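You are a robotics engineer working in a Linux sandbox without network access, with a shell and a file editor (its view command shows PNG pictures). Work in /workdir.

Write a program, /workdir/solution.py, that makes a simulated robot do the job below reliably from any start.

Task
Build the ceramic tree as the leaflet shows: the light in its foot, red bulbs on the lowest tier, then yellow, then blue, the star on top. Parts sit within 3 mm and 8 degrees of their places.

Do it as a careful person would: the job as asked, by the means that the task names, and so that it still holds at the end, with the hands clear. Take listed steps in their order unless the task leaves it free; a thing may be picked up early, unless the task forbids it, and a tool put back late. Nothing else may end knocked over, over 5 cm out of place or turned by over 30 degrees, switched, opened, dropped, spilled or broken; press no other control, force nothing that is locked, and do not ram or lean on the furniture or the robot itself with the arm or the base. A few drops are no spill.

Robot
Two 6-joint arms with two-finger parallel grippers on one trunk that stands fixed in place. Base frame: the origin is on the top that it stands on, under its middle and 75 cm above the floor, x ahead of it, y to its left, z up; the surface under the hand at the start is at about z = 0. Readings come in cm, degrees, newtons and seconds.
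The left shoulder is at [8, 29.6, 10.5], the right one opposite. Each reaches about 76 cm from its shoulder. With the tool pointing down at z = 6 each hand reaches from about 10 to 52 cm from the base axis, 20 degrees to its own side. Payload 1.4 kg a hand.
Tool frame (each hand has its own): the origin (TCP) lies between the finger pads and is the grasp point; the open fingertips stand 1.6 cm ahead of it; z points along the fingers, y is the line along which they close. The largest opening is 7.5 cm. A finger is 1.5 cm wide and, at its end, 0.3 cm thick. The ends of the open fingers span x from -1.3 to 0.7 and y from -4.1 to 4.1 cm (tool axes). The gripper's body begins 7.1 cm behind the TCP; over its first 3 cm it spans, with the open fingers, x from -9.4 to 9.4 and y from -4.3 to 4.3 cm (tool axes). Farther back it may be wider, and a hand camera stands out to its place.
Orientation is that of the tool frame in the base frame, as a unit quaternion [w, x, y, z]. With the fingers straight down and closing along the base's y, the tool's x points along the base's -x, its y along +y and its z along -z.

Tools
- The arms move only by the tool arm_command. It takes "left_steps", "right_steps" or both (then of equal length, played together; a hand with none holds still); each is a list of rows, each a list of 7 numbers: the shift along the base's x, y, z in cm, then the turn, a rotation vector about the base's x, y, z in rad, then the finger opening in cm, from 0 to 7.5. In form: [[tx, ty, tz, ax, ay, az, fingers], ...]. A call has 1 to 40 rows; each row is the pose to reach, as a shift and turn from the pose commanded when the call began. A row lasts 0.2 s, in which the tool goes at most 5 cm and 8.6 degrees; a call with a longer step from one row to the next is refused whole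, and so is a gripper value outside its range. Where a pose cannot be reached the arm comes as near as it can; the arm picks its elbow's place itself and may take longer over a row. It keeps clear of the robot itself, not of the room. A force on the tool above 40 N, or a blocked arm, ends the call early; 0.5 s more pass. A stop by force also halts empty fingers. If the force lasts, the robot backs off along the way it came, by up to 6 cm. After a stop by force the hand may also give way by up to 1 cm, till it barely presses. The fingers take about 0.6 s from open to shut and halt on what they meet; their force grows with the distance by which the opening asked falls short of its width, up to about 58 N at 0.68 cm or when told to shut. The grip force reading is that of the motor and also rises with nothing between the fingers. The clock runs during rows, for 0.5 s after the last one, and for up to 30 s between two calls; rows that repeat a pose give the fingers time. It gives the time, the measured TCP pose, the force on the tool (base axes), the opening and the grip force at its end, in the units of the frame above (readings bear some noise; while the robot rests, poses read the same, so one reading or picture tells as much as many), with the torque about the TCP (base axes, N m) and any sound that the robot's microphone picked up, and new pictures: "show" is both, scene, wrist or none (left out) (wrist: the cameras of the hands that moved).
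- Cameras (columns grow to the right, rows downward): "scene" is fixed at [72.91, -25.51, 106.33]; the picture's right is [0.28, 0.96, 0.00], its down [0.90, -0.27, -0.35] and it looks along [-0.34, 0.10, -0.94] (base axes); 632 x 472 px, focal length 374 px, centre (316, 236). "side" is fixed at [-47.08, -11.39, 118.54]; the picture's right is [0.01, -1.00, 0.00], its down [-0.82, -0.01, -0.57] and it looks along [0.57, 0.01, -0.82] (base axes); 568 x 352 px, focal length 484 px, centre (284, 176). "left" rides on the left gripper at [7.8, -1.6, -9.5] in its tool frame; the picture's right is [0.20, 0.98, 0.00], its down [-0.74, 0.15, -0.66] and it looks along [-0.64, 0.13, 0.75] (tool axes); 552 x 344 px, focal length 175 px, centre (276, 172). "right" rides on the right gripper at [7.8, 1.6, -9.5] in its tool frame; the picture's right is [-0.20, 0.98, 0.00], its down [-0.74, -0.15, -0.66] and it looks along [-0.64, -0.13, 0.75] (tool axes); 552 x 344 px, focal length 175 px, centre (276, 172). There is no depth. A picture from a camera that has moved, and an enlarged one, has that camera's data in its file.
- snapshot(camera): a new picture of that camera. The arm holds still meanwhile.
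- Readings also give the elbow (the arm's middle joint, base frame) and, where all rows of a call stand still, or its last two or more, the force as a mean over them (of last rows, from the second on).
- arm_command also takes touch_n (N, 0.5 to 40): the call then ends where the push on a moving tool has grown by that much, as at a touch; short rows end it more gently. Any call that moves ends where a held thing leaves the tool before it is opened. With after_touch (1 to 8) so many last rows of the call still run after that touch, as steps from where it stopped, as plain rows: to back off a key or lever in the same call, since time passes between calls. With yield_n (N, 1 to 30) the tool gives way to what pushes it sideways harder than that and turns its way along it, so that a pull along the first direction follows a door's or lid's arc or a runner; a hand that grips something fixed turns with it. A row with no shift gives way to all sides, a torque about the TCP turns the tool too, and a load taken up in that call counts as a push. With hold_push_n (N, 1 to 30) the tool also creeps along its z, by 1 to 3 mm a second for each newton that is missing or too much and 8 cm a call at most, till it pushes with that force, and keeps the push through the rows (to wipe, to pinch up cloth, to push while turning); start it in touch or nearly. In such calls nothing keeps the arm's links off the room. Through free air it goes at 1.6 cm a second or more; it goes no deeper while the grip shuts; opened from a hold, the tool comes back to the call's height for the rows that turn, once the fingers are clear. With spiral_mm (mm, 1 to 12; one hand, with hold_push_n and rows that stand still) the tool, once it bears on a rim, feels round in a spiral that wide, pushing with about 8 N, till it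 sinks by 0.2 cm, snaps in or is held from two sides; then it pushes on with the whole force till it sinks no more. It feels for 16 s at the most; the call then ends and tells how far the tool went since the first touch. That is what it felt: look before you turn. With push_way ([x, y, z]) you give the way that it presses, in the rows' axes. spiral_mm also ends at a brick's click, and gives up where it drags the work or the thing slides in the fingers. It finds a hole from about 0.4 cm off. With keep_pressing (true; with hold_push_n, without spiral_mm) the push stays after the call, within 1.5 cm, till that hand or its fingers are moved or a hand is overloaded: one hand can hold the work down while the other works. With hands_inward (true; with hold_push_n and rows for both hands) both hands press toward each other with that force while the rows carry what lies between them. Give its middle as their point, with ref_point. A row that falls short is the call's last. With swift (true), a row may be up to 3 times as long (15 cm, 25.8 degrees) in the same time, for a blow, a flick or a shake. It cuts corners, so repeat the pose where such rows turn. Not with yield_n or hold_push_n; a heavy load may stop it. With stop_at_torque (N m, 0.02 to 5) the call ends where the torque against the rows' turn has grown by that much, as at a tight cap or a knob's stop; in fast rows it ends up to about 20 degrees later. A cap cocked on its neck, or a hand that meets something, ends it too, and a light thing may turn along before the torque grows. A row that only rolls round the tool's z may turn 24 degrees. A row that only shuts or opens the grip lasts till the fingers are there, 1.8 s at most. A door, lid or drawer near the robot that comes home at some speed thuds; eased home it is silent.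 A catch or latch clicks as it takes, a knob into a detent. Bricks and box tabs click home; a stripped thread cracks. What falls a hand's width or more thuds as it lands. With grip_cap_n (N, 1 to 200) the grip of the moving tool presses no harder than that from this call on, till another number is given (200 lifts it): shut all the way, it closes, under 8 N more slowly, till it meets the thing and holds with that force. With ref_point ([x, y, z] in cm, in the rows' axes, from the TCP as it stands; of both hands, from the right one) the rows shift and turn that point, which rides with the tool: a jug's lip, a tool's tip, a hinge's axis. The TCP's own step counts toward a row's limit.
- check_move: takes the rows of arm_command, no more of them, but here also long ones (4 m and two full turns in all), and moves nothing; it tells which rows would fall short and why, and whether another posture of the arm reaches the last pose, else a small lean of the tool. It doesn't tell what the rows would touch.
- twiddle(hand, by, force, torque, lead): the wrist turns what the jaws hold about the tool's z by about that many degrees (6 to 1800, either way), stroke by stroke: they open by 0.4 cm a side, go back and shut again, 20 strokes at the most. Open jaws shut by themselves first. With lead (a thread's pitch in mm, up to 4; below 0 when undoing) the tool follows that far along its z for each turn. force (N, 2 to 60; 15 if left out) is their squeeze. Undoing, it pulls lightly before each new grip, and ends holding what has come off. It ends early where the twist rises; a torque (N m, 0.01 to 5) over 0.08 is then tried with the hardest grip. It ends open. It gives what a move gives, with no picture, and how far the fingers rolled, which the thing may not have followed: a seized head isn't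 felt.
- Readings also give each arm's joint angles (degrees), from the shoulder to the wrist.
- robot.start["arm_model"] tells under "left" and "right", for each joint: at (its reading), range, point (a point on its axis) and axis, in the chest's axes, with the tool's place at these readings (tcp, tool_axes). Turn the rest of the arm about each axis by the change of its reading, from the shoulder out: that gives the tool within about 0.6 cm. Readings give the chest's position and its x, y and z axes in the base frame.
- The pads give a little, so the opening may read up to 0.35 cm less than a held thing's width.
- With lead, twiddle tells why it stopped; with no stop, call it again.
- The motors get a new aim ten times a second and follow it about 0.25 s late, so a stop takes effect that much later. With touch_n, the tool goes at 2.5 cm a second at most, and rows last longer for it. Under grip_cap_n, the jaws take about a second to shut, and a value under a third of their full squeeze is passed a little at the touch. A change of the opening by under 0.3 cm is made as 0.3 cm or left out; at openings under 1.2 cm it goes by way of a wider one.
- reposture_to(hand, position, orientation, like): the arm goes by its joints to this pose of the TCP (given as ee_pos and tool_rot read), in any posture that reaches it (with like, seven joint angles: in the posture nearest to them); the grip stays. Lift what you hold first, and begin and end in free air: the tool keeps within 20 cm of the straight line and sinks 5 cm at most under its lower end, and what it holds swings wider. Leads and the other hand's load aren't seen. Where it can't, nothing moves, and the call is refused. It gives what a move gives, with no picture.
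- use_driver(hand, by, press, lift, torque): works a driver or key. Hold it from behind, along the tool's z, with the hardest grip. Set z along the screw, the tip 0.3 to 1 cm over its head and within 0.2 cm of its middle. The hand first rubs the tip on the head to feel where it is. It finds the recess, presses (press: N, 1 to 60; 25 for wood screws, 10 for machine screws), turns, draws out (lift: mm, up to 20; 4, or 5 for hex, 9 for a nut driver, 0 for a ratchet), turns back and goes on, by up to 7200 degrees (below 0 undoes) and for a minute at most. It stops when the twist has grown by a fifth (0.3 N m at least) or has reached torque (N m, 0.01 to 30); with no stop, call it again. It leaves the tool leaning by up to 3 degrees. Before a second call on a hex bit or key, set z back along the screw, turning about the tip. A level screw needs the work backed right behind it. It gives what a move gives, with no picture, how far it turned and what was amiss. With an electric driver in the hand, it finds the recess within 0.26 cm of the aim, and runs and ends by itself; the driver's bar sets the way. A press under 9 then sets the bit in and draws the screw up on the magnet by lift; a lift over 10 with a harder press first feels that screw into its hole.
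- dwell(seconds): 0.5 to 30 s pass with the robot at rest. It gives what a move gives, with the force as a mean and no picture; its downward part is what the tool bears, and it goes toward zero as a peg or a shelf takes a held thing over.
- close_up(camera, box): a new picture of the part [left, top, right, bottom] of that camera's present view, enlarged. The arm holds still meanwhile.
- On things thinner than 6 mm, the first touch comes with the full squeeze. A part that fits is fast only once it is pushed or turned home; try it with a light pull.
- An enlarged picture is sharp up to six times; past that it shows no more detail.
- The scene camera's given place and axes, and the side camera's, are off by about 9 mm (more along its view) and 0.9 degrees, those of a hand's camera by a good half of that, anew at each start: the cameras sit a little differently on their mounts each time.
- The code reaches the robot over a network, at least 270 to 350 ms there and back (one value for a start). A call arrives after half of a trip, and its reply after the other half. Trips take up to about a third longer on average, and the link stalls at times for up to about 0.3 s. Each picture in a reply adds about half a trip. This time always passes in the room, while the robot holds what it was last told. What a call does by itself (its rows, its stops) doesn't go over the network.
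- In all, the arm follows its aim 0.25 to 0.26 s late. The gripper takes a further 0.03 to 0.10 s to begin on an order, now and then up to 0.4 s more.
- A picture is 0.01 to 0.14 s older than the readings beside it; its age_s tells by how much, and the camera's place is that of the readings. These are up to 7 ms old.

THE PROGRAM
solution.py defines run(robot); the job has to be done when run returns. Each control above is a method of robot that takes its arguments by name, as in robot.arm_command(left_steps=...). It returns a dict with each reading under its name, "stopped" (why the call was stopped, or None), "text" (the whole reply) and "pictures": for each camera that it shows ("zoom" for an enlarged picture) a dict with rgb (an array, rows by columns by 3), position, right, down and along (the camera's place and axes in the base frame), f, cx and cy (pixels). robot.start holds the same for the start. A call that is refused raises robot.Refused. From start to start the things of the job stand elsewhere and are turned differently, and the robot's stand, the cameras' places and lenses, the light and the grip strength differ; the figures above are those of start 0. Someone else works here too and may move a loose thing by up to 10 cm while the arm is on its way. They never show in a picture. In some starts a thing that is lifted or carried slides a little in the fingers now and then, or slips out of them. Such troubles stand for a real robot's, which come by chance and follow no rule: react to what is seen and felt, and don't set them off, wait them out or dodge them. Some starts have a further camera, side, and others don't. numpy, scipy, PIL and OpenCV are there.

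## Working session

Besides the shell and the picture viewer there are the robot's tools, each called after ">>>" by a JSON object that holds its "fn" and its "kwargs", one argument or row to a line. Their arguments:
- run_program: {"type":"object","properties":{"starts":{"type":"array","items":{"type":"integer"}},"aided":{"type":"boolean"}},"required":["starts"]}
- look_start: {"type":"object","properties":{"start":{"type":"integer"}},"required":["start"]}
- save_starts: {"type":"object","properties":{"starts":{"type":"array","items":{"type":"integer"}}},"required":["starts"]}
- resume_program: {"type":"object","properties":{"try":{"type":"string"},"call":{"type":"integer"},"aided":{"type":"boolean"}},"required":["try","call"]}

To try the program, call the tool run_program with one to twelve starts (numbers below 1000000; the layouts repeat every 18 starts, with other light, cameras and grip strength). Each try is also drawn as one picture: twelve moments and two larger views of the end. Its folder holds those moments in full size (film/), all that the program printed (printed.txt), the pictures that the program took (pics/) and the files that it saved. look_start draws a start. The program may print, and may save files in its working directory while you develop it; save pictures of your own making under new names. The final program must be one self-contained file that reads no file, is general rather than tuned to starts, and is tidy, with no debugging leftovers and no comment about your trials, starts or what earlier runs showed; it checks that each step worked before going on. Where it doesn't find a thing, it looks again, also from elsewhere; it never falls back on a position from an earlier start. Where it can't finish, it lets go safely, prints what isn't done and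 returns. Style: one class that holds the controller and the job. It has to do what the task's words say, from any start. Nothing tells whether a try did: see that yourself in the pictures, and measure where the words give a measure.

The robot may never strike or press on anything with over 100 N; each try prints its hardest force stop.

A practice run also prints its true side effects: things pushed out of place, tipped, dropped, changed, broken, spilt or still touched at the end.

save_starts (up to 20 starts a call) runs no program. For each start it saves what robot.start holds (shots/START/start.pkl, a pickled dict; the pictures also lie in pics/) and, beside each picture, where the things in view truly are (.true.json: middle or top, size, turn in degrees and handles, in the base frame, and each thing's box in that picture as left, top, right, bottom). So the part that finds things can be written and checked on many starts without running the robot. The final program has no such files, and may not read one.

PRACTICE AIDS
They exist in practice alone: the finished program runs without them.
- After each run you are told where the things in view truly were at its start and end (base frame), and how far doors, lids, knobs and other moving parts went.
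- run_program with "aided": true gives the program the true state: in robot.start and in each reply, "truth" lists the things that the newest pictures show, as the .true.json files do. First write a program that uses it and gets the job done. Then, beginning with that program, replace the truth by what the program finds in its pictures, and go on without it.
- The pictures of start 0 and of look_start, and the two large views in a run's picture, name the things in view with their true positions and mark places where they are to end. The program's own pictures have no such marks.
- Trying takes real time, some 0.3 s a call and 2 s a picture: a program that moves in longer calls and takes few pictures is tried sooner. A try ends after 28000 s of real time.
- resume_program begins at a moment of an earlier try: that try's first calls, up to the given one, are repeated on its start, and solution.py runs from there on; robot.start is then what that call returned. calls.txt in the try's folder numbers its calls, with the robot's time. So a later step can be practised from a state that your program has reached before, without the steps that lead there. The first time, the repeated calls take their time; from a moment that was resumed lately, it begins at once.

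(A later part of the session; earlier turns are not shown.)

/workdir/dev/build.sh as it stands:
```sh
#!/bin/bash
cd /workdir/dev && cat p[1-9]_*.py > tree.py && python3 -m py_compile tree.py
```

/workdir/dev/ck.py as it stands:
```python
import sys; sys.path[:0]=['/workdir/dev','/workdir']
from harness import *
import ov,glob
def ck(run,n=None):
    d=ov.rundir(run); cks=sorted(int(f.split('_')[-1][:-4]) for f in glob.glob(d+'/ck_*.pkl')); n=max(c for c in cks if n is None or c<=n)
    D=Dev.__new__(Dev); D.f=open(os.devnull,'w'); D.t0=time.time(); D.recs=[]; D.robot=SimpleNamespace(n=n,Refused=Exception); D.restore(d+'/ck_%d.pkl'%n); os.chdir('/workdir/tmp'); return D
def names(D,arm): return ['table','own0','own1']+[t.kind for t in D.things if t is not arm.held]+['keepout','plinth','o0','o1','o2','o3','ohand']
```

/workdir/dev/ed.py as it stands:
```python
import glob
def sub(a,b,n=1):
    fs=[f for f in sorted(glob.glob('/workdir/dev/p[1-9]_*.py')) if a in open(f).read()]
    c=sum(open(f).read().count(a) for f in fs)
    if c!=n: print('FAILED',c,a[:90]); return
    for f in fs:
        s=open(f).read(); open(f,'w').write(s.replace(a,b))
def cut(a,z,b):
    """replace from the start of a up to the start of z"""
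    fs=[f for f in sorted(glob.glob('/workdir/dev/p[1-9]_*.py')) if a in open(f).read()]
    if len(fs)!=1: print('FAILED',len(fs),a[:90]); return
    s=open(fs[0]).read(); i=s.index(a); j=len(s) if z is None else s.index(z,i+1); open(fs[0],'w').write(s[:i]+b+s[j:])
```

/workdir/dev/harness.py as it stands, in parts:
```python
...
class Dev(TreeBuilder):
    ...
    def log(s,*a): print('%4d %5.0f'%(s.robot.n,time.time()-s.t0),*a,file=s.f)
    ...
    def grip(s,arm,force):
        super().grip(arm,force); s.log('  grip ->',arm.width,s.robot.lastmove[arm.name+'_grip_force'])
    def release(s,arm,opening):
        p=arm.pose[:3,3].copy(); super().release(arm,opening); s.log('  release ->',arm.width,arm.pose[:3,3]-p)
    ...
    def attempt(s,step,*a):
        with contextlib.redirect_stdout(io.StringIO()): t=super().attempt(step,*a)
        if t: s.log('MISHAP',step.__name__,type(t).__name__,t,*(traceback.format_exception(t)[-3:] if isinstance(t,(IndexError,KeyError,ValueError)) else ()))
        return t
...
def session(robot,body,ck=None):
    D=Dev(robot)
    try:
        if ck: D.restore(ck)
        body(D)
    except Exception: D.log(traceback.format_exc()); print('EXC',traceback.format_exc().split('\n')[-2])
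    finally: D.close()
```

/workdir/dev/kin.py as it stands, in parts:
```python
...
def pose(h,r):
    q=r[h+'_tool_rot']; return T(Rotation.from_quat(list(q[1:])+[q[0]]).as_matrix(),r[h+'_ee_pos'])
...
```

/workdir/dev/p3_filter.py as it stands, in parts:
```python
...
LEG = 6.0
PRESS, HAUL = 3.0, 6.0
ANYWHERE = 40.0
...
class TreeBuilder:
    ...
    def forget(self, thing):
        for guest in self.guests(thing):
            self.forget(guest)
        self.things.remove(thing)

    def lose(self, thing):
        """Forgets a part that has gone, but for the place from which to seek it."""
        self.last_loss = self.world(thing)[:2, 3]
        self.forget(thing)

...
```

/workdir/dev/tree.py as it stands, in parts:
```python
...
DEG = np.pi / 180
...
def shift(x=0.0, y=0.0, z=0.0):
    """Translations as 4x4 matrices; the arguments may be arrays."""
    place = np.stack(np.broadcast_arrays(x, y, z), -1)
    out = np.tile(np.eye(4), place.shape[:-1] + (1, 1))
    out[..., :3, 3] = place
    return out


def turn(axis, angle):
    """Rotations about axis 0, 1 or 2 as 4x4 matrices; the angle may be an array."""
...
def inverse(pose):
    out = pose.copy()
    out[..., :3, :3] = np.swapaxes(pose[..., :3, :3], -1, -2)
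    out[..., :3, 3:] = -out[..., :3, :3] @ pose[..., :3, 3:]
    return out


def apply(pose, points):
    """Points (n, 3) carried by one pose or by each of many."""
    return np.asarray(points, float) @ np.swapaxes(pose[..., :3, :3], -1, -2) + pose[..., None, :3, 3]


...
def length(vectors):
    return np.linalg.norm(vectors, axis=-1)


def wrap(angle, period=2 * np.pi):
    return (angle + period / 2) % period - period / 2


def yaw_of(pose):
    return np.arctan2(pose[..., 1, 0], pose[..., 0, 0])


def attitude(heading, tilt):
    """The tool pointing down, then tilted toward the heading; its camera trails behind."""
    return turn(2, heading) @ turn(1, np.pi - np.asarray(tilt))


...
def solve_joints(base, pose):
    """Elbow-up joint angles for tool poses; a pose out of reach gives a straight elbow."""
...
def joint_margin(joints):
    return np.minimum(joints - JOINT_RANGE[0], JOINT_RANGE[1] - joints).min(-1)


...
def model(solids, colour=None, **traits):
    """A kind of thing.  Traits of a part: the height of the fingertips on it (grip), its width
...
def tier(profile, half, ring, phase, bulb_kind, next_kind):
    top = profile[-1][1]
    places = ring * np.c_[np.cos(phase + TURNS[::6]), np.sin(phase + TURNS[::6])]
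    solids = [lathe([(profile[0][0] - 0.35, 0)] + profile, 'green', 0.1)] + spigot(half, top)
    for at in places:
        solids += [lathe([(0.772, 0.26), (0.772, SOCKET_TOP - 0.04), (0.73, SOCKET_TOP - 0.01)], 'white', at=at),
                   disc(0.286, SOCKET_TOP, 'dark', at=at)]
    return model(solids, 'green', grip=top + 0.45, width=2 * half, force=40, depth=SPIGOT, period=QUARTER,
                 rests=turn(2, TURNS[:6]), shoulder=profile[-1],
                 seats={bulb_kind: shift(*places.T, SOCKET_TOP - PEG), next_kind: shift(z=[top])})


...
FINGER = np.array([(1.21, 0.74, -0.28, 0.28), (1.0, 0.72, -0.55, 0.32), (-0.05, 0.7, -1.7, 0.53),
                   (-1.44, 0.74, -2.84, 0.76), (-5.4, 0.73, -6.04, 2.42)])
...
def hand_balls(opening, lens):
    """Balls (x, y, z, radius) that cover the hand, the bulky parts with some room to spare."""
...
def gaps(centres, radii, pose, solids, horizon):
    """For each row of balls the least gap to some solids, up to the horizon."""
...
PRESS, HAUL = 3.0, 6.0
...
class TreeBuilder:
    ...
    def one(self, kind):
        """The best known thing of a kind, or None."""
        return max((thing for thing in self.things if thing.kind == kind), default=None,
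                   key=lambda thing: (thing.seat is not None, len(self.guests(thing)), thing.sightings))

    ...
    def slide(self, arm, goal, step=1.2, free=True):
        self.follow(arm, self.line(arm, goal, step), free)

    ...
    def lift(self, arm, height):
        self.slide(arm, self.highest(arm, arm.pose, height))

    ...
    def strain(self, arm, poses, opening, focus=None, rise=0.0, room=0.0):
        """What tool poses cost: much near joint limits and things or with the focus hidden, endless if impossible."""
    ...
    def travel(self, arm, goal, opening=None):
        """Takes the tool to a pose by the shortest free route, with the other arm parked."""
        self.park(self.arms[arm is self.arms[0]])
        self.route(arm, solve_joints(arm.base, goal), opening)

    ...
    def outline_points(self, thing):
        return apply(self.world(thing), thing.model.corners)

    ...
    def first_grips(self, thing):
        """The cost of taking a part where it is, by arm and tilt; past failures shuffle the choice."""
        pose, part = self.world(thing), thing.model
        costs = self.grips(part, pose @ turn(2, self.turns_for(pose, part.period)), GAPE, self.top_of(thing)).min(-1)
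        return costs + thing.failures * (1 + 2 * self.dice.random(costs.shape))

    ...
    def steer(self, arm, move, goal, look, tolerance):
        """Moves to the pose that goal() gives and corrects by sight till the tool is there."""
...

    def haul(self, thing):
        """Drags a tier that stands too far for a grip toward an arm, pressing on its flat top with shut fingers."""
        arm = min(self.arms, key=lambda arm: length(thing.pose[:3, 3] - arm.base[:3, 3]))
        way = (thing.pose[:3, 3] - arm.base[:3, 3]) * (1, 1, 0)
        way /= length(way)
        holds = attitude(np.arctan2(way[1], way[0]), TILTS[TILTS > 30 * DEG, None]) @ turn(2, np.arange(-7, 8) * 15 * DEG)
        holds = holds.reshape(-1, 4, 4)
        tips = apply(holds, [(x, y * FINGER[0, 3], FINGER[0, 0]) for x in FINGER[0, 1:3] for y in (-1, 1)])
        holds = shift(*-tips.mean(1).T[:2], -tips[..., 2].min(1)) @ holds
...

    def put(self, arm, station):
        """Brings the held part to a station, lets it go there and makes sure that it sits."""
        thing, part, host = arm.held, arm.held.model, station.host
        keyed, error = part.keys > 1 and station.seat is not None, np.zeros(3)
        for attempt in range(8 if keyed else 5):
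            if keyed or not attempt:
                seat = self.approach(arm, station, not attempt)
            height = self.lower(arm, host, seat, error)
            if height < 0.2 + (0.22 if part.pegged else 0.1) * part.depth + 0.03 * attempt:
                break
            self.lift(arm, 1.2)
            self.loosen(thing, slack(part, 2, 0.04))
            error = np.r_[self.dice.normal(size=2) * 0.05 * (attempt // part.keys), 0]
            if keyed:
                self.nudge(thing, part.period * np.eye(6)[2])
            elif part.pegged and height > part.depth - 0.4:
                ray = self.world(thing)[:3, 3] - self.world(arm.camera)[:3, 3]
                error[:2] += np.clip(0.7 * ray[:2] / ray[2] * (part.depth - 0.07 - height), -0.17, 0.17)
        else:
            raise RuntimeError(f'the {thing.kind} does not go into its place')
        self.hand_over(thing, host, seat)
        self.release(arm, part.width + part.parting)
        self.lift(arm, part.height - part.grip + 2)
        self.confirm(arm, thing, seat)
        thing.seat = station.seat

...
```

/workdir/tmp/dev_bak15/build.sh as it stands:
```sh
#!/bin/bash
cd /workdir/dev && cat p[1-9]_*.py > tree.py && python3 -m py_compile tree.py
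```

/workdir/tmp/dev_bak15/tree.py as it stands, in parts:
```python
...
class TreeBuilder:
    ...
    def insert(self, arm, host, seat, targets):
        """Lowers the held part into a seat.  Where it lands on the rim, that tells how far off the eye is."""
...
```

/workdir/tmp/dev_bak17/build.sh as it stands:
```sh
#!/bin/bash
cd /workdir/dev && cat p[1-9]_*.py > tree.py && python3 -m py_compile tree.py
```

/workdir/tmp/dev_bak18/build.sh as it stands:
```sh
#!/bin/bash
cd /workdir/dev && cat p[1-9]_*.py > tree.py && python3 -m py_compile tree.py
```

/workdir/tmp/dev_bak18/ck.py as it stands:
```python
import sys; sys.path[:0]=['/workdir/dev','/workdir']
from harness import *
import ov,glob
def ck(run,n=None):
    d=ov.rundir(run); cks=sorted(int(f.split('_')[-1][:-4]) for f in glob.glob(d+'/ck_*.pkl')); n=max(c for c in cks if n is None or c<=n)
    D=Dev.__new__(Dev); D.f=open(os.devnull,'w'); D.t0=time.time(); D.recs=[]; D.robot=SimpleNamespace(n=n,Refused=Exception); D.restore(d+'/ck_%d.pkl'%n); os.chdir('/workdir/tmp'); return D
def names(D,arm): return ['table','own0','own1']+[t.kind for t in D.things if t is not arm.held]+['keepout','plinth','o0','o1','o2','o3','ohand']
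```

```bash
cd /workdir; export OMP_NUM_THREADS=1 OPENBLAS_NUM_THREADS=1; cat > tmp/h2.py <<'E'
import sys; sys.path.insert(0,'/workdir/dev')
from ck import *
for run,k in (('21:5','large tier'),('21:5','medium tier'),('21:6','large tier')):
    D=ck(run)
    thing=D.one(k); D.forget(D.one('foot')); D.forget(D.one('light'))
    if run=='21:6': pass
    arm = min(D.arms, key=lambda arm: length(thing.pose[:3, 3] - arm.base[:3, 3]))
    way = (thing.pose[:3, 3] - arm.base[:3, 3]) * (1, 1, 0); dist=length(way); way/=dist
    print(run,k,arm.name,thing.pose[:3,3],'D %.1f'%dist)
    socks=(thing.pose@list(thing.model.seats.values())[0])[:,:3,3]*(1,1,0)
    H=np.arange(-30,31,10)*DEG; T=np.arange(40,66,2.5)*DEG; R=np.arange(-40,41,10)*DEG
    holds=attitude(np.arctan2(way[1],way[0])+H[:,None,None],T[:,None])@turn(2,R)
    for extra in (0,0.7,1.4):
      for bite in (0.25,):
       for s in socks[np.argsort(length(socks-arm.base[:3,3]))[:2]]:
        h=holds@shift(-FINGER[0,1],0,bite-FINGER[0,0])
        t0=time.time()
        for z in (1.0,1.2):
            P=shift(*(s+way*extra+Z*z))@h
            keep=thing.pose.copy(); thing.pose=shift(*way*extra)@keep
            c=D.strain(arm,P,2.4,rise=2)
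            thing.pose=keep
            i=np.unravel_index(c.argmin(),c.shape)
            J=solve_joints(arm.base,P[i])
            print('  extra',extra,'sock D %.1f'%length((s-arm.base[:3,3])[:2]),'z',z,'n',np.isfinite(c).sum(),'best %.1f'%c.min(),H[i[0]]/DEG,T[i[1]]/DEG,R[i[2]]/DEG,(J/DEG).round(0),'%.2fs'%(time.time()-t0))
E
python3 tmp/h2.py
```

```text
21:5 large tier right [ 79.48 -15.9   -0.  ] D 74.5
  extra 0 sock D 69.4 z 1.0 n 1 best 6.3 -29.999999999999996 55.0 40.0 [19. 72. 32. 28. 30. 64.] 0.02s
  extra 0 sock D 69.4 z 1.2 n 5 best 5.0 -29.999999999999996 55.0 40.0 [19. 72. 32. 29. 30. 64.] 0.04s
  extra 0 sock D 69.9 z 1.0 n 0 best inf -29.999999999999996 40.0 -40.0 [ 13.  78.  14.  53.  20. -15.] 0.01s
  extra 0 sock D 69.9 z 1.2 n 3 best 7.5 -29.999999999999996 55.0 40.0 [ 9. 69. 37. 22. 23. 57.] 0.03s
  extra 0.7 sock D 69.4 z 1.0 n 0 best inf -29.999999999999996 40.0 -40.0 [22. 79. 14. 56. 25. -7.] 0.01s
  extra 0.7 sock D 69.4 z 1.2 n 3 best 7.3 -20.0 55.0 40.0 [17. 70. 36. 23. 21. 56.] 0.03s
  extra 0.7 sock D 69.9 z 1.0 n 0 best inf -29.999999999999996 40.0 -40.0 [ 13.  79.  14.  53.  20. -15.] 0.01s
  extra 0.7 sock D 69.9 z 1.2 n 1 best 10.2 -29.999999999999996 57.5 40.0 [ 9. 70. 39. 18. 24. 56.] 0.02s
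  extra 1.4 sock D 69.4 z 1.0 n 0 best inf -29.999999999999996 40.0 -40.0 [21. 79. 14. 55. 24. -7.] 0.01s
  extra 1.4 sock D 69.4 z 1.2 n 1 best 10.7 -20.0 57.5 40.0 [17. 70. 37. 18. 22. 55.] 0.02s
  extra 1.4 sock D 69.9 z 1.0 n 0 best inf -29.999999999999996 40.0 -40.0 [ 13.  79.  14.  52.  20. -15.] 0.01s
  extra 1.4 sock D 69.9 z 1.2 n 1 best 10.8 -29.999999999999996 57.5 40.0 [ 9. 74. 30. 23. 24. 56.] 0.02s
21:5 medium tier left [80.49 11.12  0.  ] D 77.0
  extra 0 sock D 72.3 z 1.0 n 0 best inf -29.999999999999996 40.0 -40.0 [-5. 79. 14. 55. 24. -8.] 0.01s
  extra 0 sock D 72.3 z 1.2 n 0 best inf -29.999999999999996 40.0 -40.0 [-5. 79. 14. 55. 24. -8.] 0.01s
  extra 0 sock D 73.8 z 1.0 n 0 best inf -29.999999999999996 40.0 -40.0 [-12.  79.  14.  52.  20. -15.] 0.00s
  extra 0 sock D 73.8 z 1.2 n 0 best inf -29.999999999999996 40.0 -40.0 [-12.  79.  14.  52.  20. -15.] 0.01s
  extra 0.7 sock D 72.3 z 1.0 n 0 best inf -29.999999999999996 40.0 -40.0 [-6. 79. 14. 55. 24. -8.] 0.00s
  extra 0.7 sock D 72.3 z 1.2 n 0 best inf -29.999999999999996 40.0 -40.0 [-6. 79. 14. 55. 24. -8.] 0.01s
  extra 0.7 sock D 73.8 z 1.0 n 0 best inf -29.999999999999996 40.0 -40.0 [-12.  79.  14.  52.  20. -15.] 0.00s
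  extra 0.7 sock D 73.8 z 1.2 n 0 best inf -29.999999999999996 40.0 -40.0 [-12.  79.  14.  52.  20. -15.] 0.00s
  extra 1.4 sock D 72.3 z 1.0 n 0 best inf -29.999999999999996 40.0 -40.0 [-6. 79. 14. 54. 24. -9.] 0.00s
  extra 1.4 sock D 72.3 z 1.2 n 0 best inf -29.999999999999996 40.0 -40.0 [-6. 79. 14. 55. 24. -9.] 0.01s
  extra 1.4 sock D 73.8 z 1.0 n 0 best inf -29.999999999999996 40.0 -40.0 [-12.  79.  14.  52.  20. -15.] 0.00s
  extra 1.4 sock D 73.8 z 1.2 n 0 best inf -29.999999999999996 40.0 -40.0 [-12.  79.  14.  52.  20. -15.] 0.00s
21:6 large tier right [78.74 -9.3  -0.  ] D 75.3
  extra 0 sock D 70.1 z 1.0 n 0 best inf -29.999999999999996 40.0 -40.0 [ 18.  78.  14.  53.  20. -14.] 0.02s
  extra 0 sock D 70.1 z 1.2 n 3 best 6.9 10.0 59.99999999999999 40.0 [  6.  72.  36.  14. -17.  30.] 0.03s
  extra 0 sock D 70.6 z 1.0 n 0 best inf -29.999999999999996 40.0 -40.0 [27. 79. 14. 56. 25. -6.] 0.01s
  extra 0 sock D 70.6 z 1.2 n 1 best 8.0 -29.999999999999996 59.99999999999999 40.0 [25. 72. 36. 20. 33. 62.] 0.03s
  extra 0.7 sock D 70.1 z 1.0 n 0 best inf -29.999999999999996 40.0 -40.0 [ 18.  79.  14.  53.  20. -14.] 0.01s
  extra 0.7 sock D 70.1 z 1.2 n 2 best 8.3 0.0 59.99999999999999 40.0 [ 8. 69. 41. 10. -7. 36.] 0.02s
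  extra 0.7 sock D 70.6 z 1.0 n 0 best inf -29.999999999999996 40.0 -40.0 [27. 79. 14. 56. 25. -7.] 0.01s
  extra 0.7 sock D 70.6 z 1.2 n 0 best inf -29.999999999999996 40.0 -40.0 [27. 78. 14. 56. 25. -7.] 0.02s
  extra 1.4 sock D 70.1 z 1.0 n 0 best inf -29.999999999999996 40.0 -40.0 [ 18.  79.  14.  53.  20. -14.] 0.01s
  extra 1.4 sock D 70.1 z 1.2 n 2 best 8.5 0.0 59.99999999999999 40.0 [ 8. 73. 34. 14. -7. 36.] 0.02s
  extra 1.4 sock D 70.6 z 1.0 n 0 best inf -29.999999999999996 40.0 -40.0 [26. 79. 14. 55. 24. -7.] 0.01s
  extra 1.4 sock D 70.6 z 1.2 n 0 best inf -29.999999999999996 40.0 -40.0 [26. 79. 14. 56. 24. -7.] 0.01s
```

```bash
cd /workdir; export OMP_NUM_THREADS=1 OPENBLAS_NUM_THREADS=1; cat > tmp/h2.py <<'E'
import sys; sys.path.insert(0,'/workdir/dev')
from ck import *
for run,k in (('21:5','large tier'),('21:5','medium tier'),('21:6','large tier')):
    D=ck(run)
    thing=D.one(k)
    arm = min(D.arms, key=lambda arm: length(thing.pose[:3, 3] - arm.base[:3, 3]))
    way = (thing.pose[:3, 3] - arm.base[:3, 3]) * (1, 1, 0); dist=length(way); way/=dist
    print(run,k,arm.name,thing.pose[:3,3],'D %.1f'%dist)
    socks=(thing.pose@list(thing.model.seats.values())[0])[:,:3,3]*(1,1,0)
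    H=np.arange(-30,31,5)*DEG; T=np.arange(40,70,1.5)*DEG; R=np.arange(-50,51,5)*DEG
    holds=attitude(np.arctan2(way[1],way[0])+H[:,None,None],T[:,None])@turn(2,R)
    G=np.stack(np.meshgrid(H,T,R,indexing='ij'),-1).reshape(-1,3)/DEG
    holds=holds.reshape(-1,4,4)
    for s in socks[np.argsort(length(socks-arm.base[:3,3]))[:2]]:
      for z in (0.9,1.1,1.3):
        P=shift(*(s+Z*z))@holds@shift(-FINGER[0,1],0,0.2-FINGER[0,0])
        J=solve_joints(arm.base,P); ok=J[:,2]>22*DEG
        B=hand_balls(2.3,arm.camera.pose[:3,3]); C=apply(P,B[:,:3])
        tab=C[...,2]-B[:,3]
        fing=tab[:,:30].min(1); cam=tab[:,-2]; rest=np.delete(tab,[len(B)-2],1)[:,30:].min(1)
        own=gaps(C,B[:,3],thing.pose,thing.solids,3)
        up=apply(P,[(0.74,y,1.1) for y in (-.77,.77)])[...,2].max(1)
        for rmax in (20,30,40,50):
            m=ok&(fing>0.1)&(own>-0.1)&(up<1.6)&(abs(G[:,2])<=rmax+.1)&(rest>0)
            if not m.any(): continue
            i=np.flatnonzero(m)[cam[m].argmax()]
            print('  sock D %.1f'%length((s-arm.base[:3,3])[:2]),'z',z,'htr',G[i],'cam gap %.2f fing %.2f own %.2f up %.2f'%(cam[i],fing[i],own[i],up[i]),(J[i]/DEG).round(0))
    # spigot
    half=thing.model.width/2; top=thing.model.shoulder[1]
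    H=np.arange(-30,31,5)*DEG; T=np.arange(60,82,1.)*DEG; R=np.arange(-20,21,5)*DEG
    holds=(attitude(np.arctan2(way[1],way[0])+H[:,None,None],T[:,None])@turn(2,R)).reshape(-1,4,4)
    G=np.stack(np.meshgrid(H,T,R,indexing='ij'),-1).reshape(-1,3)
    hd=np.arctan2(way[1],way[0])+G[:,0]; beta=wrap(hd-yaw_of(thing.pose),np.pi/2); near=half*(np.cos(beta)-abs(np.sin(beta)))
    for bite in (0.3,0.6):
      for z in (0.7,):
        at=thing.pose[:3,3]+np.c_[np.cos(hd),np.sin(hd),0*hd]*(bite-near)[:,None]+Z*(top+z)
        P=shift(*at.T)@holds@shift(-FINGER[0,1],0,-FINGER[0,0]); J=solve_joints(arm.base,P); ok=J[:,2]>22*DEG
        B=hand_balls(2*half+1.6,arm.camera.pose[:3,3]); C=apply(P,B[:,:3]); cam=(C[...,2]-B[:,3])[:,-2]
        for rmax in (0,10,15,20):
            m=ok&(abs(G[:,2]/DEG)<=rmax+.1)
            if not m.any(): continue
            i=np.flatnonzero(m)[cam[m].argmax()]; print('  spigot bite',bite,G[i]/DEG,'beta %.0f cam gap %.2f'%(beta[i]/DEG,cam[i]),(J[i]/DEG).round(0))
E
python3 tmp/h2.py
```

```text
21:5 large tier right [ 79.48 -15.9   -0.  ] D 74.5
  sock D 69.4 z 0.9 htr [-20.  55.  20.] cam gap -1.19 fing 0.47 own -0.08 up 1.06 [18. 73. 28. 27. 22. 36.]
  sock D 69.4 z 0.9 htr [-20.   53.5  30. ] cam gap -0.21 fing 0.30 own -0.08 up 1.16 [17. 72. 30. 28. 21. 46.]
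  sock D 69.4 z 0.9 htr [-25.  52.  40.] cam gap 0.88 fing 0.15 own 0.07 up 1.23 [18. 74. 25. 33. 24. 61.]
  sock D 69.4 z 0.9 htr [-25.  52.  40.] cam gap 0.88 fing 0.15 own 0.07 up 1.23 [18. 74. 25. 33. 24. 61.]
  sock D 69.4 z 1.1 htr [-15.   53.5  20. ] cam gap -0.66 fing 0.68 own -0.09 up 1.26 [17. 75. 25. 30. 17. 33.]
  sock D 69.4 z 1.1 htr [-15.  52.  30.] cam gap 0.30 fing 0.51 own -0.09 up 1.35 [16. 74. 25. 31. 16. 43.]
  sock D 69.4 z 1.1 htr [-15.   50.5  40. ] cam gap 1.38 fing 0.36 own -0.06 up 1.42 [16. 74. 27. 32. 15. 53.]
  sock D 69.4 z 1.1 htr [-20.  49.  50.] cam gap 2.55 fing 0.24 own 0.11 up 1.49 [16. 74. 26. 35. 19. 67.]
  sock D 69.4 z 1.3 htr [-15.   53.5  20. ] cam gap -0.46 fing 0.88 own 0.01 up 1.46 [17. 75. 24. 30. 17. 33.]
  sock D 69.4 z 1.3 htr [-15.  52.  30.] cam gap 0.50 fing 0.71 own 0.01 up 1.55 [16. 75. 24. 32. 16. 43.]
  sock D 69.4 z 1.3 htr [-20.  52.  35.] cam gap 0.88 fing 0.63 own 0.13 up 1.59 [17. 74. 25. 32. 20. 52.]
  sock D 69.4 z 1.3 htr [-20.  52.  35.] cam gap 0.88 fing 0.63 own 0.13 up 1.59 [17. 74. 25. 32. 20. 52.]
  sock D 69.9 z 0.9 htr [15.  59.5 20. ] cam gap -2.19 fing 0.46 own -0.09 up 1.08 [  1.  75.  29.  20. -21.   7.]
  sock D 69.9 z 0.9 htr [10.  59.5 30. ] cam gap -1.50 fing 0.28 own -0.10 up 1.19 [  1.  71.  37.  14. -17.  19.]
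  sock D 69.9 z 0.9 htr [-30.   53.5  40. ] cam gap 0.58 fing 0.14 own -0.09 up 1.24 [ 9. 72. 32. 27. 22. 57.]
  sock D 69.9 z 0.9 htr [-30.   53.5  40. ] cam gap 0.58 fing 0.14 own -0.09 up 1.24 [ 9. 72. 32. 27. 22. 57.]
  sock D 69.9 z 1.1 htr [10. 58. 20.] cam gap -1.65 fing 0.67 own -0.07 up 1.28 [  2.  73.  31.  20. -16.  10.]
  sock D 69.9 z 1.1 htr [ 5.  56.5 30. ] cam gap -0.66 fing 0.49 own -0.08 up 1.37 [  2.  73.  32.  21. -11.  22.]
  sock D 69.9 z 1.1 htr [-25.  52.  40.] cam gap 1.08 fing 0.35 own -0.04 up 1.43 [ 8. 73. 28. 30. 17. 54.]
  sock D 69.9 z 1.1 htr [-30.   50.5  50. ] cam gap 2.27 fing 0.23 own 0.15 up 1.50 [ 8. 74. 26. 33. 21. 68.]
  sock D 69.9 z 1.3 htr [ 0.  56.5 20. ] cam gap -1.12 fing 0.87 own -0.09 up 1.47 [ 4. 70. 35. 19. -6. 16.]
  sock D 69.9 z 1.3 htr [-5.  53.5 30. ] cam gap 0.19 fing 0.70 own -0.08 up 1.56 [ 4. 74. 26. 27. -1. 29.]
  sock D 69.9 z 1.3 htr [-20.  52.  35.] cam gap 0.88 fing 0.63 own -0.05 up 1.59 [ 7. 75. 24. 31. 12. 45.]
  sock D 69.9 z 1.3 htr [-20.  52.  35.] cam gap 0.88 fing 0.63 own -0.05 up 1.59 [ 7. 75. 24. 31. 12. 45.]
  spigot bite 0.3 [ 0. 65.  0.] beta -2 cam gap 0.02 [11. 75. 23. 18. -0.  0.]
  spigot bite 0.3 [ 0. 65. 10.] beta -2 cam gap 0.35 [10. 75. 24. 17. -1. 10.]
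  spigot bite 0.3 [-5. 65. 15.] beta -7 cam gap 0.59 [11. 76. 22. 18.  5. 17.]
  spigot bite 0.3 [-5. 65. 20.] beta -7 cam gap 0.88 [11. 74. 25. 16.  4. 22.]
  spigot bite 0.6 [ 0. 66.  0.] beta -2 cam gap -0.21 [11. 75. 23. 16. -0.  0.]
  spigot bite 0.6 [ 0. 66. 10.] beta -2 cam gap 0.12 [10. 75. 24. 15. -1. 10.]
  spigot bite 0.6 [-5. 66. 15.] beta -7 cam gap 0.37 [11. 76. 23. 16.  5. 17.]
  spigot bite 0.6 [-5. 66. 20.] beta -7 cam gap 0.66 [11. 74. 26. 15.  4. 22.]
21:5 medium tier left [80.49 11.12  0.  ] D 77.0
  sock D 72.3 z 0.9 htr [ -5.   62.5 -20. ] cam gap -2.14 fing 0.46 own -0.10 up 1.09 [ -8.  78.  26.  15.  10. -15.]
  sock D 72.3 z 0.9 htr [ -5.   62.5 -30. ] cam gap -1.38 fing 0.27 own -0.07 up 1.20 [ -7.  78.  27.  14.  11. -25.]
  sock D 72.3 z 0.9 htr [ -5.   62.5 -35. ] cam gap -0.95 fing 0.18 own -0.05 up 1.25 [ -7.  77.  28.  14.  11. -29.]
  sock D 72.3 z 0.9 htr [ -5.   62.5 -35. ] cam gap -0.95 fing 0.18 own -0.05 up 1.25 [ -7.  77.  28.  14.  11. -29.]
  sock D 72.3 z 1.1 htr [ -5.   62.5 -20. ] cam gap -1.94 fing 0.66 own -0.01 up 1.29 [ -8.  78.  25.  15.  10. -15.]
  sock D 72.3 z 1.1 htr [  0.  61. -30.] cam gap -0.85 fing 0.47 own -0.07 up 1.39 [ -9.  78.  25.  17.   5. -27.]
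  sock D 72.3 z 1.1 htr [  5.   59.5 -40. ] cam gap 0.37 fing 0.31 own -0.05 up 1.48 [ -9.  76.  28.  17.   0. -40.]
  sock D 72.3 z 1.1 htr [ 15.   56.5 -50. ] cam gap 1.97 fing 0.18 own 0.01 up 1.54 [-11.  77.  25.  23.  -9. -56.]
  sock D 72.3 z 1.3 htr [  5.  61. -20.] cam gap -1.39 fing 0.86 own -0.09 up 1.49 [-10.  77.  26.  17.  -1. -21.]
  sock D 72.3 z 1.3 htr [ 10.   59.5 -30. ] cam gap -0.31 fing 0.68 own -0.08 up 1.59 [-11.  78.  23.  20.  -6. -33.]
  sock D 72.3 z 1.3 htr [ 10.   59.5 -30. ] cam gap -0.31 fing 0.68 own -0.08 up 1.59 [-11.  78.  23.  20.  -6. -33.]
  sock D 72.3 z 1.3 htr [ 10.   59.5 -30. ] cam gap -0.31 fing 0.68 own -0.08 up 1.59 [-11.  78.  23.  20.  -6. -33.]
  sock D 73.8 z 1.1 htr [ 25.   68.5 -30. ] cam gap -2.52 fing 0.45 own -0.10 up 1.43 [-23.  81.  24.  11. -31. -44.]
  sock D 73.8 z 1.1 htr [ 30.   68.5 -40. ] cam gap -1.57 fing 0.27 own -0.00 up 1.53 [-23.  81.  23.  13. -36. -57.]
  sock D 73.8 z 1.1 htr [ 30.  67. -45.] cam gap -0.72 fing 0.19 own -0.00 up 1.57 [-23.  82.  22.  16. -35. -63.]
  sock D 73.8 z 1.3 htr [ 20.   68.5 -20. ] cam gap -3.11 fing 0.85 own -0.08 up 1.51 [-22.  80.  24.  10. -26. -31.]
  sock D 73.8 z 1.3 htr [ 20.   68.5 -20. ] cam gap -3.11 fing 0.85 own -0.08 up 1.51 [-22.  80.  24.  10. -26. -31.]
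  sock D 73.8 z 1.3 htr [ 20.   68.5 -20. ] cam gap -3.11 fing 0.85 own -0.08 up 1.51 [-22.  80.  24.  10. -26. -31.]
  sock D 73.8 z 1.3 htr [ 20.   68.5 -20. ] cam gap -3.11 fing 0.85 own -0.08 up 1.51 [-22.  80.  24.  10. -26. -31.]
  spigot bite 0.3 [-10.  79.   0.] beta 25 cam gap -3.07 [-11.  81.  24.  -3.  13.   2.]
  spigot bite 0.3 [ -5.  79. -10.] beta 30 cam gap -2.65 [-12.  81.  24.  -3.   7.  -9.]
  spigot bite 0.3 [ -5.  79. -15.] beta 30 cam gap -2.36 [-12.  82.  23.  -3.   8. -14.]
  spigot bite 0.3 [ -5.  79. -20.] beta 30 cam gap -2.01 [-11.  82.  22.  -3.   8. -19.]
  spigot bite 0.6 [-5. 80.  0.] beta 30 cam gap -3.30 [-13.  82.  24.  -5.   6.   1.]
  spigot bite 0.6 [ -5.  81. -10.] beta 30 cam gap -3.09 [-12.  81.  26.  -7.   7.  -9.]
  spigot bite 0.6 [ -5.  81. -15.] beta 30 cam gap -2.80 [-12.  82.  25.  -7.   8. -14.]
  spigot bite 0.6 [  0.  80. -20.] beta 35 cam gap -2.23 [-13.  83.  22.  -4.   2. -20.]
21:6 large tier right [78.74 -9.3  -0.  ] D 75.3
  sock D 70.1 z 0.9 htr [10.  59.5 20. ] cam gap -1.59 fing 0.46 own -0.10 up 1.08 [  7.  72.  35.  16. -16.  10.]
  sock D 70.1 z 0.9 htr [10. 58. 30.] cam gap -0.55 fing 0.28 own -0.06 up 1.18 [  7.  76.  27.  22. -16.  19.]
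  sock D 70.1 z 0.9 htr [ 0.  56.5 40. ] cam gap 0.63 fing 0.12 own -0.10 up 1.26 [ 8. 70. 37. 17. -7. 36.]
  sock D 70.1 z 0.9 htr [ 0.  56.5 40. ] cam gap 0.63 fing 0.12 own -0.10 up 1.26 [ 8. 70. 37. 17. -7. 36.]
  sock D 70.1 z 1.1 htr [ 5.  56.5 20. ] cam gap -0.70 fing 0.67 own -0.09 up 1.27 [  8.  75.  26.  24. -10.  13.]
  sock D 70.1 z 1.1 htr [ 0. 55. 30.] cam gap 0.33 fing 0.50 own -0.10 up 1.36 [ 9. 75. 26. 25. -6. 26.]
  sock D 70.1 z 1.1 htr [-20.  52.  40.] cam gap 1.79 fing 0.35 own -0.09 up 1.43 [12. 75. 24. 30. 12. 50.]
  sock D 70.1 z 1.1 htr [-25.   50.5  50. ] cam gap 3.00 fing 0.23 own 0.10 up 1.50 [12. 75. 24. 33. 16. 64.]
  sock D 70.1 z 1.3 htr [-5.  56.5 20. ] cam gap -0.50 fing 0.87 own -0.10 up 1.47 [10. 71. 35. 19. -0. 20.]
  sock D 70.1 z 1.3 htr [-10.   53.5  30. ] cam gap 0.87 fing 0.70 own -0.08 up 1.56 [11. 75. 24. 28.  4. 33.]
  sock D 70.1 z 1.3 htr [-10.   53.5  30. ] cam gap 0.87 fing 0.70 own -0.08 up 1.56 [11. 75. 24. 28.  4. 33.]
  sock D 70.1 z 1.3 htr [-10.   53.5  30. ] cam gap 0.87 fing 0.70 own -0.08 up 1.56 [11. 75. 24. 28.  4. 33.]
  sock D 70.6 z 0.9 htr [-25.  61.  20.] cam gap -1.94 fing 0.46 own -0.03 up 1.09 [25. 74. 31. 19. 29. 38.]
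  sock D 70.6 z 0.9 htr [-25.  58.  30.] cam gap -0.55 fing 0.28 own -0.06 up 1.18 [24. 75. 27. 25. 27. 49.]
  sock D 70.6 z 0.9 htr [-25.   56.5  40. ] cam gap 0.63 fing 0.12 own -0.05 up 1.26 [23. 73. 31. 25. 26. 60.]
  sock D 70.6 z 0.9 htr [-25.   56.5  40. ] cam gap 0.63 fing 0.12 own -0.05 up 1.26 [23. 73. 31. 25. 26. 60.]
  sock D 70.6 z 1.1 htr [-20.  58.  20.] cam gap -1.05 fing 0.67 own -0.05 up 1.28 [24. 76. 24. 26. 23. 36.]
  sock D 70.6 z 1.1 htr [-20.   56.5  30. ] cam gap -0.01 fing 0.49 own -0.07 up 1.37 [23. 75. 26. 26. 22. 46.]
  sock D 70.6 z 1.1 htr [-20.  55.  40.] cam gap 1.15 fing 0.33 own -0.07 up 1.45 [22. 73. 29. 26. 21. 56.]
  sock D 70.6 z 1.1 htr [-20.  52.  50.] cam gap 2.70 fing 0.22 own -0.02 up 1.51 [22. 76. 22. 33. 20. 67.]
  sock D 70.6 z 1.3 htr [-20.  58.  20.] cam gap -0.85 fing 0.87 own 0.05 up 1.48 [24. 77. 23. 27. 23. 36.]
  sock D 70.6 z 1.3 htr [-20.   56.5  30. ] cam gap 0.19 fing 0.69 own 0.03 up 1.57 [23. 75. 25. 27. 22. 46.]
  sock D 70.6 z 1.3 htr [-20.   56.5  30. ] cam gap 0.19 fing 0.69 own 0.03 up 1.57 [23. 75. 25. 27. 22. 46.]
  sock D 70.6 z 1.3 htr [-20.   56.5  30. ] cam gap 0.19 fing 0.69 own 0.03 up 1.57 [23. 75. 25. 27. 22. 46.]
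  spigot bite 0.3 [-5. 68.  0.] beta -2 cam gap -0.24 [17. 75. 26. 12.  6.  3.]
  spigot bite 0.3 [-5. 68. 10.] beta -2 cam gap 0.13 [16. 74. 28. 11.  5. 12.]
  spigot bite 0.3 [-5. 67. 15.] beta -2 cam gap 0.63 [16. 76. 24. 14.  5. 17.]
  spigot bite 0.3 [-5. 67. 20.] beta -2 cam gap 0.94 [16. 74. 26. 13.  4. 22.]
  spigot bite 0.6 [-5. 69.  0.] beta -2 cam gap -0.48 [17. 75. 26. 11.  6.  2.]
  spigot bite 0.6 [-5. 69. 10.] beta -2 cam gap -0.11 [16. 74. 28.  9.  5. 12.]
  spigot bite 0.6 [-5. 68. 15.] beta -2 cam gap 0.39 [16. 76. 24. 13.  5. 17.]
  spigot bite 0.6 [-5. 68. 20.] beta -2 cam gap 0.70 [16. 75. 26. 11.  4. 22.]
```

```bash
cd /workdir/dev; export OMP_NUM_THREADS=1 OPENBLAS_NUM_THREADS=1; python3 - <<'E'
from ed import *
cut("    def haul(self, thing):","    def put(self, arm, station):",'''    def tug(self, tier):
        """Pulls in a tier that stands too far for a grip: a rolled hand, its camera off the table, pinches a socket."""
        arm = min(self.arms, key=lambda arm: length(tier.pose[:3, 3] - arm.base[:3, 3]))
        heading = np.arctan2(*(tier.pose - arm.base)[1::-1, 3])
        away = turn(2, heading)[:3, 0]
        swings, tilts, rolls = np.mgrid[-30:31:7.5, 45:66:2.5, -45:46:7.5].reshape(3, -1) * DEG
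        holds = attitude(heading + swings, tilts) @ turn(2, rolls) @ shift(-FINGER[0, 1], 0, 0.2 - FINGER[0, 0])

        def look():
            return self.look(arm, [tier], self.outline_points(tier), 1.2)

        for _ in range(2):
            poses = shift(*apply(tier.pose, tier.model.sockets).T[:2], 1.15)[:, None] @ holds
            cost = self.strain(arm, poses, 1.85, rise=3) + 6 * rolls ** 2
            cost[joint_margin(solve_joints(arm.base, shift(*0.4 * away) @ poses)) < 3 * DEG] = np.inf
            for pulled in (TUG / 2, TUG):
                cost[np.isfinite(cost)] += self.strain(arm, shift(*-pulled * away) @ poses[np.isfinite(cost)], 1.85)
            if not np.isfinite(cost.min()):
                raise LookupError(f'the {tier.kind} is out of reach')
            hold = inverse(tier.pose) @ poses.reshape(-1, 4, 4)[cost.argmin()]
            self.travel(arm, shift(z=3) @ tier.pose @ hold, 2.4)
            self.look(arm, [tier])
        for height, tolerance in ((1.5, 0.15), (0.0, 0.2)):
            self.steer(arm, self.slide, lambda: shift(z=height) @ tier.pose @ hold, look, tolerance)
        self.grip(arm, 15)
        self.slide(arm, shift(*0.2 * Z - TUG * away) @ arm.pose, 0.5, free=False)
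        self.release(arm, 2.4)
        self.lift(arm, 6)
        self.lose(tier)
        self.look(arm, [])

''')
sub("PRESS, HAUL = 3.0, 10.0","TUG = 6.0",0)
sub("PRESS, HAUL = 3.0, 6.0","TUG = 6.0")
sub("shoulder=profile[-1],","sockets=np.c_[places, np.zeros(4)],")
E
bash build.sh; cd ..; cat > solution.py <<'E'
import sys; sys.path.insert(0,'/workdir/dev')
from harness import *
def body(D):
    for k in ('large tier','medium tier'):
        t=D.one(k); D.log('GRIPS',k,D.first_grips(t).min(1))
        if not np.isfinite(D.first_grips(t).min()): D.attempt(D.tug,t); D.attempt(D.recover)
        t=D.one(k)
        if t: D.log('GRIPS after',k,D.first_grips(t).min(1))
    for a in D.arms: D.attempt(D.park,a)
def run(robot): session(robot,body,'/workdir/runs/021_start5/ck_34.pkl')
E
```

```text
(no output)
```

>>> {"fn": "resume_program", "kwargs": {
  "try": "021_start5",
  "call": 34
}}

```text
start 5: the program ran to its end; ended at 56 s after 1 calls; force stops 0; side effects: none; picture: runs/024_start5/film.png
truly, at the start (base frame, cm): tree foot middle [58.1, 7.3, 2.8], turned 82.0 degrees; battery light middle [42.7, -18.7, 1.3], turned 138.0 degrees; large tree tier middle [79.3, -15.6, 3.0], turned 14.0 degrees; red peg bulb middle [32.8, -13.8, 1.9], turned -128.0 degrees; red peg bulb middle [21.4, -7.9, 1.9], turned -111.0 degrees; red peg bulb middle [30.2, -9.0, 1.9], turned 7.0 degrees; red peg bulb middle [42.6, 9.6, 1.9], turned 137.0 degrees; medium tree tier middle [80.2, 11.1, 2.8], turned 131.0 degrees; yellow peg bulb middle [32.6, 11.5, 1.9], turned -29.0 degrees; yellow peg bulb middle [49.5, -14.4, 1.9], turned 44.0 degrees; yellow peg bulb middle [53.0, -3.2, 1.9], turned 25.0 degrees; yellow peg bulb middle [47.0, -3.3,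 1.9], turned -171.0 degrees; small tree tier middle [24.9, 22.0, 2.6], turned -92.0 degrees; blue peg bulb middle [56.7, 17.7, 1.9], turned -151.0 degrees; blue peg bulb middle [58.1, -15.0, 1.9], turned -67.0 degrees; blue peg bulb middle [14.1, 4.4, 1.9], turned -134.0 degrees
truly, at the end (base frame, cm): tree foot middle [58.1, 7.3, 2.8], turned 82.0 degrees; battery light middle [42.7, -18.7, 1.3], turned 138.0 degrees; large tree tier middle [79.3, -15.6, 3.0], turned 14.0 degrees; red peg bulb middle [32.8, -13.8, 1.9], turned -128.0 degrees; red peg bulb middle [21.4, -7.9, 1.9], turned -111.0 degrees; red peg bulb middle [30.2, -9.0, 1.9], turned 7.0 degrees; red peg bulb middle [42.6, 9.6, 1.9], turned 137.0 degrees; medium tree tier middle [80.2, 11.1, 2.8], turned 131.0 degrees; yellow peg bulb middle [32.6, 11.5, 1.9], turned -29.0 degrees; yellow peg bulb middle [49.5, -14.4, 1.9], turned 44.0 degrees; yellow peg bulb middle [53.0, -3.2, 1.9], turned 25.0 degrees; yellow peg bulb middle [47.0, -3.3, 1.9], turned -171.0 degrees; small tree tier middle [24.9, 22.0, 2.6], turned -92.0 degrees; blue peg bulb middle [56.7, 17.7, 1.9], turned -151.0 degrees; blue peg bulb middle [58.1, -15.0, 1.9], turned -67.0 degrees; blue peg bulb middle [14.1, 4.4, 1.9], turned -134.0 degrees
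```

```bash
cd /workdir; sed -n '1,/ leaflet \[/p' runs/024_start5/dbg.txt | cut -c1-200
```

```text
  34     0 GRIPS large tier [inf inf]
  34     0 MISHAP tug LookupError the large tier is out of reach
  34     0 GRIPS after large tier [inf inf]
  34     0 GRIPS medium tier [inf inf]
  34     0 MISHAP tug LookupError the medium tier is out of reach
  34     0 GRIPS after medium tier [inf inf]
  35     4   route right [ 25.4 -46.6  41.3] [-41. -25.  74.  66.  -2.   0.] miss [-0.19  0.26  0.39]
  35     4     leaflet [51.97 23.83  0.03] yaw 90 tilt 0.2 seen 0 sd [1.53 0.8  0.74]
```

```bash
cd /workdir/dev; export OMP_NUM_THREADS=1 OPENBLAS_NUM_THREADS=1; python3 - <<'E'
from ed import *
sub("cost = self.strain(arm, poses, 1.85, rise=3) + 6 * rolls ** 2","cost = self.strain(arm, poses, 1.85) + 6 * rolls ** 2")
sub("self.travel(arm, shift(z=3) @ tier.pose @ hold, 2.4)","self.travel(arm, shift(*3 * (Z - away)) @ tier.pose @ hold, 2.4)")
sub("""        for height, tolerance in ((1.5, 0.15), (0.0, 0.2)):
            self.steer(arm, self.slide, lambda: shift(z=height) @ tier.pose @ hold, look, tolerance)""","""        for off, tolerance in ((1.0, 0.15), (0.0, 0.2)):
            self.steer(arm, self.slide, lambda: shift(*off * (Z - away)) @ tier.pose @ hold, look, tolerance)""")
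E
bash build.sh; cd ..; cat > tmp/h3.py <<'E'
import sys; sys.path.insert(0,'/workdir/dev')
from ck import *
for run,k in (('21:5','large tier'),('21:5','medium tier'),('21:6','large tier')):
    self=ck(run); tier=self.one(k)
    if k[0]=='m': self.forget(self.one('foot'))
    if run[-1]=='6': self.forget(self.one('light'))
    arm = min(self.arms, key=lambda arm: length(tier.pose[:3, 3] - arm.base[:3, 3]))
    heading = np.arctan2(*(tier.pose - arm.base)[1::-1, 3])
    away = turn(2, heading)[:3, 0]
    swings, tilts, rolls = np.mgrid[-30:31:7.5, 45:66:2.5, -45:46:7.5].reshape(3, -1) * DEG
    holds = attitude(heading + swings, tilts) @ turn(2, rolls) @ shift(-FINGER[0, 1], 0, 0.2 - FINGER[0, 0])
    poses = shift(*apply(tier.pose, tier.model.sockets).T[:2], 1.15)[:, None] @ holds
    cost = self.strain(arm, poses, 1.85) + 6 * rolls ** 2; print(run,k,np.isfinite(cost).sum())
    cost[joint_margin(solve_joints(arm.base, shift(*0.4 * away) @ poses)) < 3 * DEG] = np.inf; print(np.isfinite(cost).sum())
    for pulled in (TUG / 2, TUG):
        cost[np.isfinite(cost)] += self.strain(arm, shift(*-pulled * away) @ poses[np.isfinite(cost)], 1.85); print(np.isfinite(cost).sum())
    for i in np.argsort(cost.ravel())[:4]:
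        j=i%len(holds); print(cost.ravel()[i],np.array([swings[j],tilts[j],rolls[j]])/DEG,solve_joints(arm.base,poses.reshape(-1,4,4)[i])/DEG)
E
python3 tmp/h3.py
```

```text
21:5 large tier 0
0
0
0
inf [-30.  45. -45.] [ 21.53  80.91  13.76  48.65  27.19 -13.87]
inf [-30.   45.  -37.5] [21.08 80.65 13.76 48.72 26.92 -6.78]
inf [-30.  45. -30.] [20.61 80.42 13.76 48.76 26.64  0.3 ]
inf [-30.   45.  -22.5] [20.14 80.23 13.76 48.78 26.36  7.39]
21:5 medium tier 0
0
0
0
inf [-30.  45. -45.] [ -4.34  81.08  13.76  48.37  27.02 -14.43]
inf [-30.   45.  -37.5] [-4.79 80.82 13.76 48.44 26.75 -7.34]
inf [-30.  45. -30.] [-5.25 80.59 13.76 48.49 26.47 -0.25]
inf [-30.   45.  -22.5] [-5.71 80.4  13.76 48.5  26.19  6.84]
21:6 large tier 0
0
0
0
inf [-30.  45. -45.] [ 25.91  80.91  13.76  48.42  26.79 -14.24]
inf [-30.   45.  -37.5] [25.46 80.66 13.76 48.49 26.52 -7.15]
inf [-30.  45. -30.] [25.   80.43 13.76 48.54 26.24 -0.06]
inf [-30.   45.  -22.5] [24.54 80.24 13.76 48.55 25.96  7.04]
```

```bash
cd /workdir/dev; export OMP_NUM_THREADS=1 OPENBLAS_NUM_THREADS=1; python3 - <<'E'
from ed import *
sub("cost = self.strain(arm, poses, 1.85) + 6 * rolls ** 2","cost = self.strain(arm, poses, 2.4, room=-0.2) + 12 * rolls ** 2")
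sub("poses[np.isfinite(cost)], 1.85)","poses[np.isfinite(cost)], 2.4, room=-0.2)")
E
bash build.sh; cd ..; sed -i 's/poses, 1.85) + 6/poses, 2.4, room=-0.2) + 12/; s/, 1.85); print/, 2.4, room=-0.2); print/' tmp/h3.py; python3 tmp/h3.py
```

```text
21:5 large tier 68
54
54
31
14.76277370143417 [-22.5  52.5  37.5] [17.45 72.73 28.62 30.47 22.45 56.09]
15.167038683412136 [-15.   52.5  37.5] [15.93 69.78 34.94 25.07 15.56 49.91]
15.635273144091695 [-30.   55.   37.5] [19.28 73.01 29.12 30.17 30.34 61.84]
15.64013582298164 [ 0.  55.  37.5] [ 2.82 71.87 32.88 21.12 -6.75 32.66]
21:5 medium tier 14
12
12
12
18.015339617749905 [ 30.   62.5 -45. ] [-14.71  72.08  38.16  11.65 -26.63 -60.36]
18.020682961426242 [ 22.5  62.5 -45. ] [-12.89  69.85  43.12   6.93 -18.58 -55.27]
18.141594961252725 [ 22.5  60.  -45. ] [-12.71  72.58  35.66  14.22 -17.96 -55.98]
18.188539604907536 [ 15.   62.5 -45. ] [-11.03  69.37  44.41   4.95 -10.37 -50.62]
21:6 large tier 73
57
49
45
14.400939395645722 [ 7.5 57.5 37.5] [  6.55  74.12  29.7   20.39 -14.27  28.24]
14.460418709031487 [ 0.  57.5 37.5] [ 8.06 69.16 39.79 14.35 -6.74 33.26]
14.681071577695977 [-7.5 55.  30. ] [10.21 71.53 32.61 21.43  1.34 31.05]
14.74795394511548 [-7.5 57.5 37.5] [ 9.68 66.8  44.51 11.75  0.94 38.2 ]
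```

>>> {"fn": "resume_program", "kwargs": {
  "try": "021_start5",
  "call": 34
}}

```text
start 5: the program ran to its end; ended at 88 s after 24 calls; force stops 0; side effects: none; picture: runs/025_start5/film.png
truly, at the start (base frame, cm): tree foot middle [58.1, 7.3, 2.8], turned 82.0 degrees; battery light middle [42.7, -18.7, 1.3], turned 138.0 degrees; large tree tier middle [79.3, -15.6, 3.0], turned 14.0 degrees; red peg bulb middle [32.8, -13.8, 1.9], turned -128.0 degrees; red peg bulb middle [21.4, -7.9, 1.9], turned -111.0 degrees; red peg bulb middle [30.2, -9.0, 1.9], turned 7.0 degrees; red peg bulb middle [42.6, 9.6, 1.9], turned 137.0 degrees; medium tree tier middle [80.2, 11.1, 2.8], turned 131.0 degrees; yellow peg bulb middle [32.6, 11.5, 1.9], turned -29.0 degrees; yellow peg bulb middle [49.5, -14.4, 1.9], turned 44.0 degrees; yellow peg bulb middle [53.0, -3.2, 1.9], turned 25.0 degrees; yellow peg bulb middle [47.0, -3.3, 1.9], turned -171.0 degrees; small tree tier middle [24.9, 22.0, 2.6], turned -92.0 degrees; blue peg bulb middle [56.7, 17.7, 1.9], turned -151.0 degrees; blue peg bulb middle [58.1, -15.0, 1.9], turned -67.0 degrees; blue peg bulb middle [14.1, 4.4, 1.9], turned -134.0 degrees
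truly, at the end (base frame, cm): tree foot middle [58.1, 7.3, 2.8], turned 82.0 degrees; battery light middle [42.7, -18.7, 1.3], turned 138.0 degrees; large tree tier middle [75.5, -15.5, 3.0], turned 21.0 degrees; red peg bulb middle [32.8, -13.8, 1.9], turned -128.0 degrees; red peg bulb middle [21.4, -7.9, 1.9], turned -111.0 degrees; red peg bulb middle [30.2, -9.0, 1.9], turned 7.0 degrees; red peg bulb middle [42.6, 9.6, 1.9], turned 137.0 degrees; medium tree tier middle [80.2, 11.1, 2.8], turned 131.0 degrees; yellow peg bulb middle [32.6, 11.5, 1.9], turned -29.0 degrees; yellow peg bulb middle [49.5, -14.4, 1.9], turned 44.0 degrees; yellow peg bulb middle [53.0, -3.2, 1.9], turned 25.0 degrees; yellow peg bulb middle [47.0, -3.3, 1.9], turned -171.0 degrees; small tree tier middle [24.9, 22.0, 2.6], turned -92.0 degrees; blue peg bulb middle [56.7, 17.7, 1.9], turned -151.0 degrees; blue peg bulb middle [58.1, -15.0, 1.9], turned -67.0 degrees; blue peg bulb middle [14.1, 4.4, 1.9], turned -134.0 degrees
```

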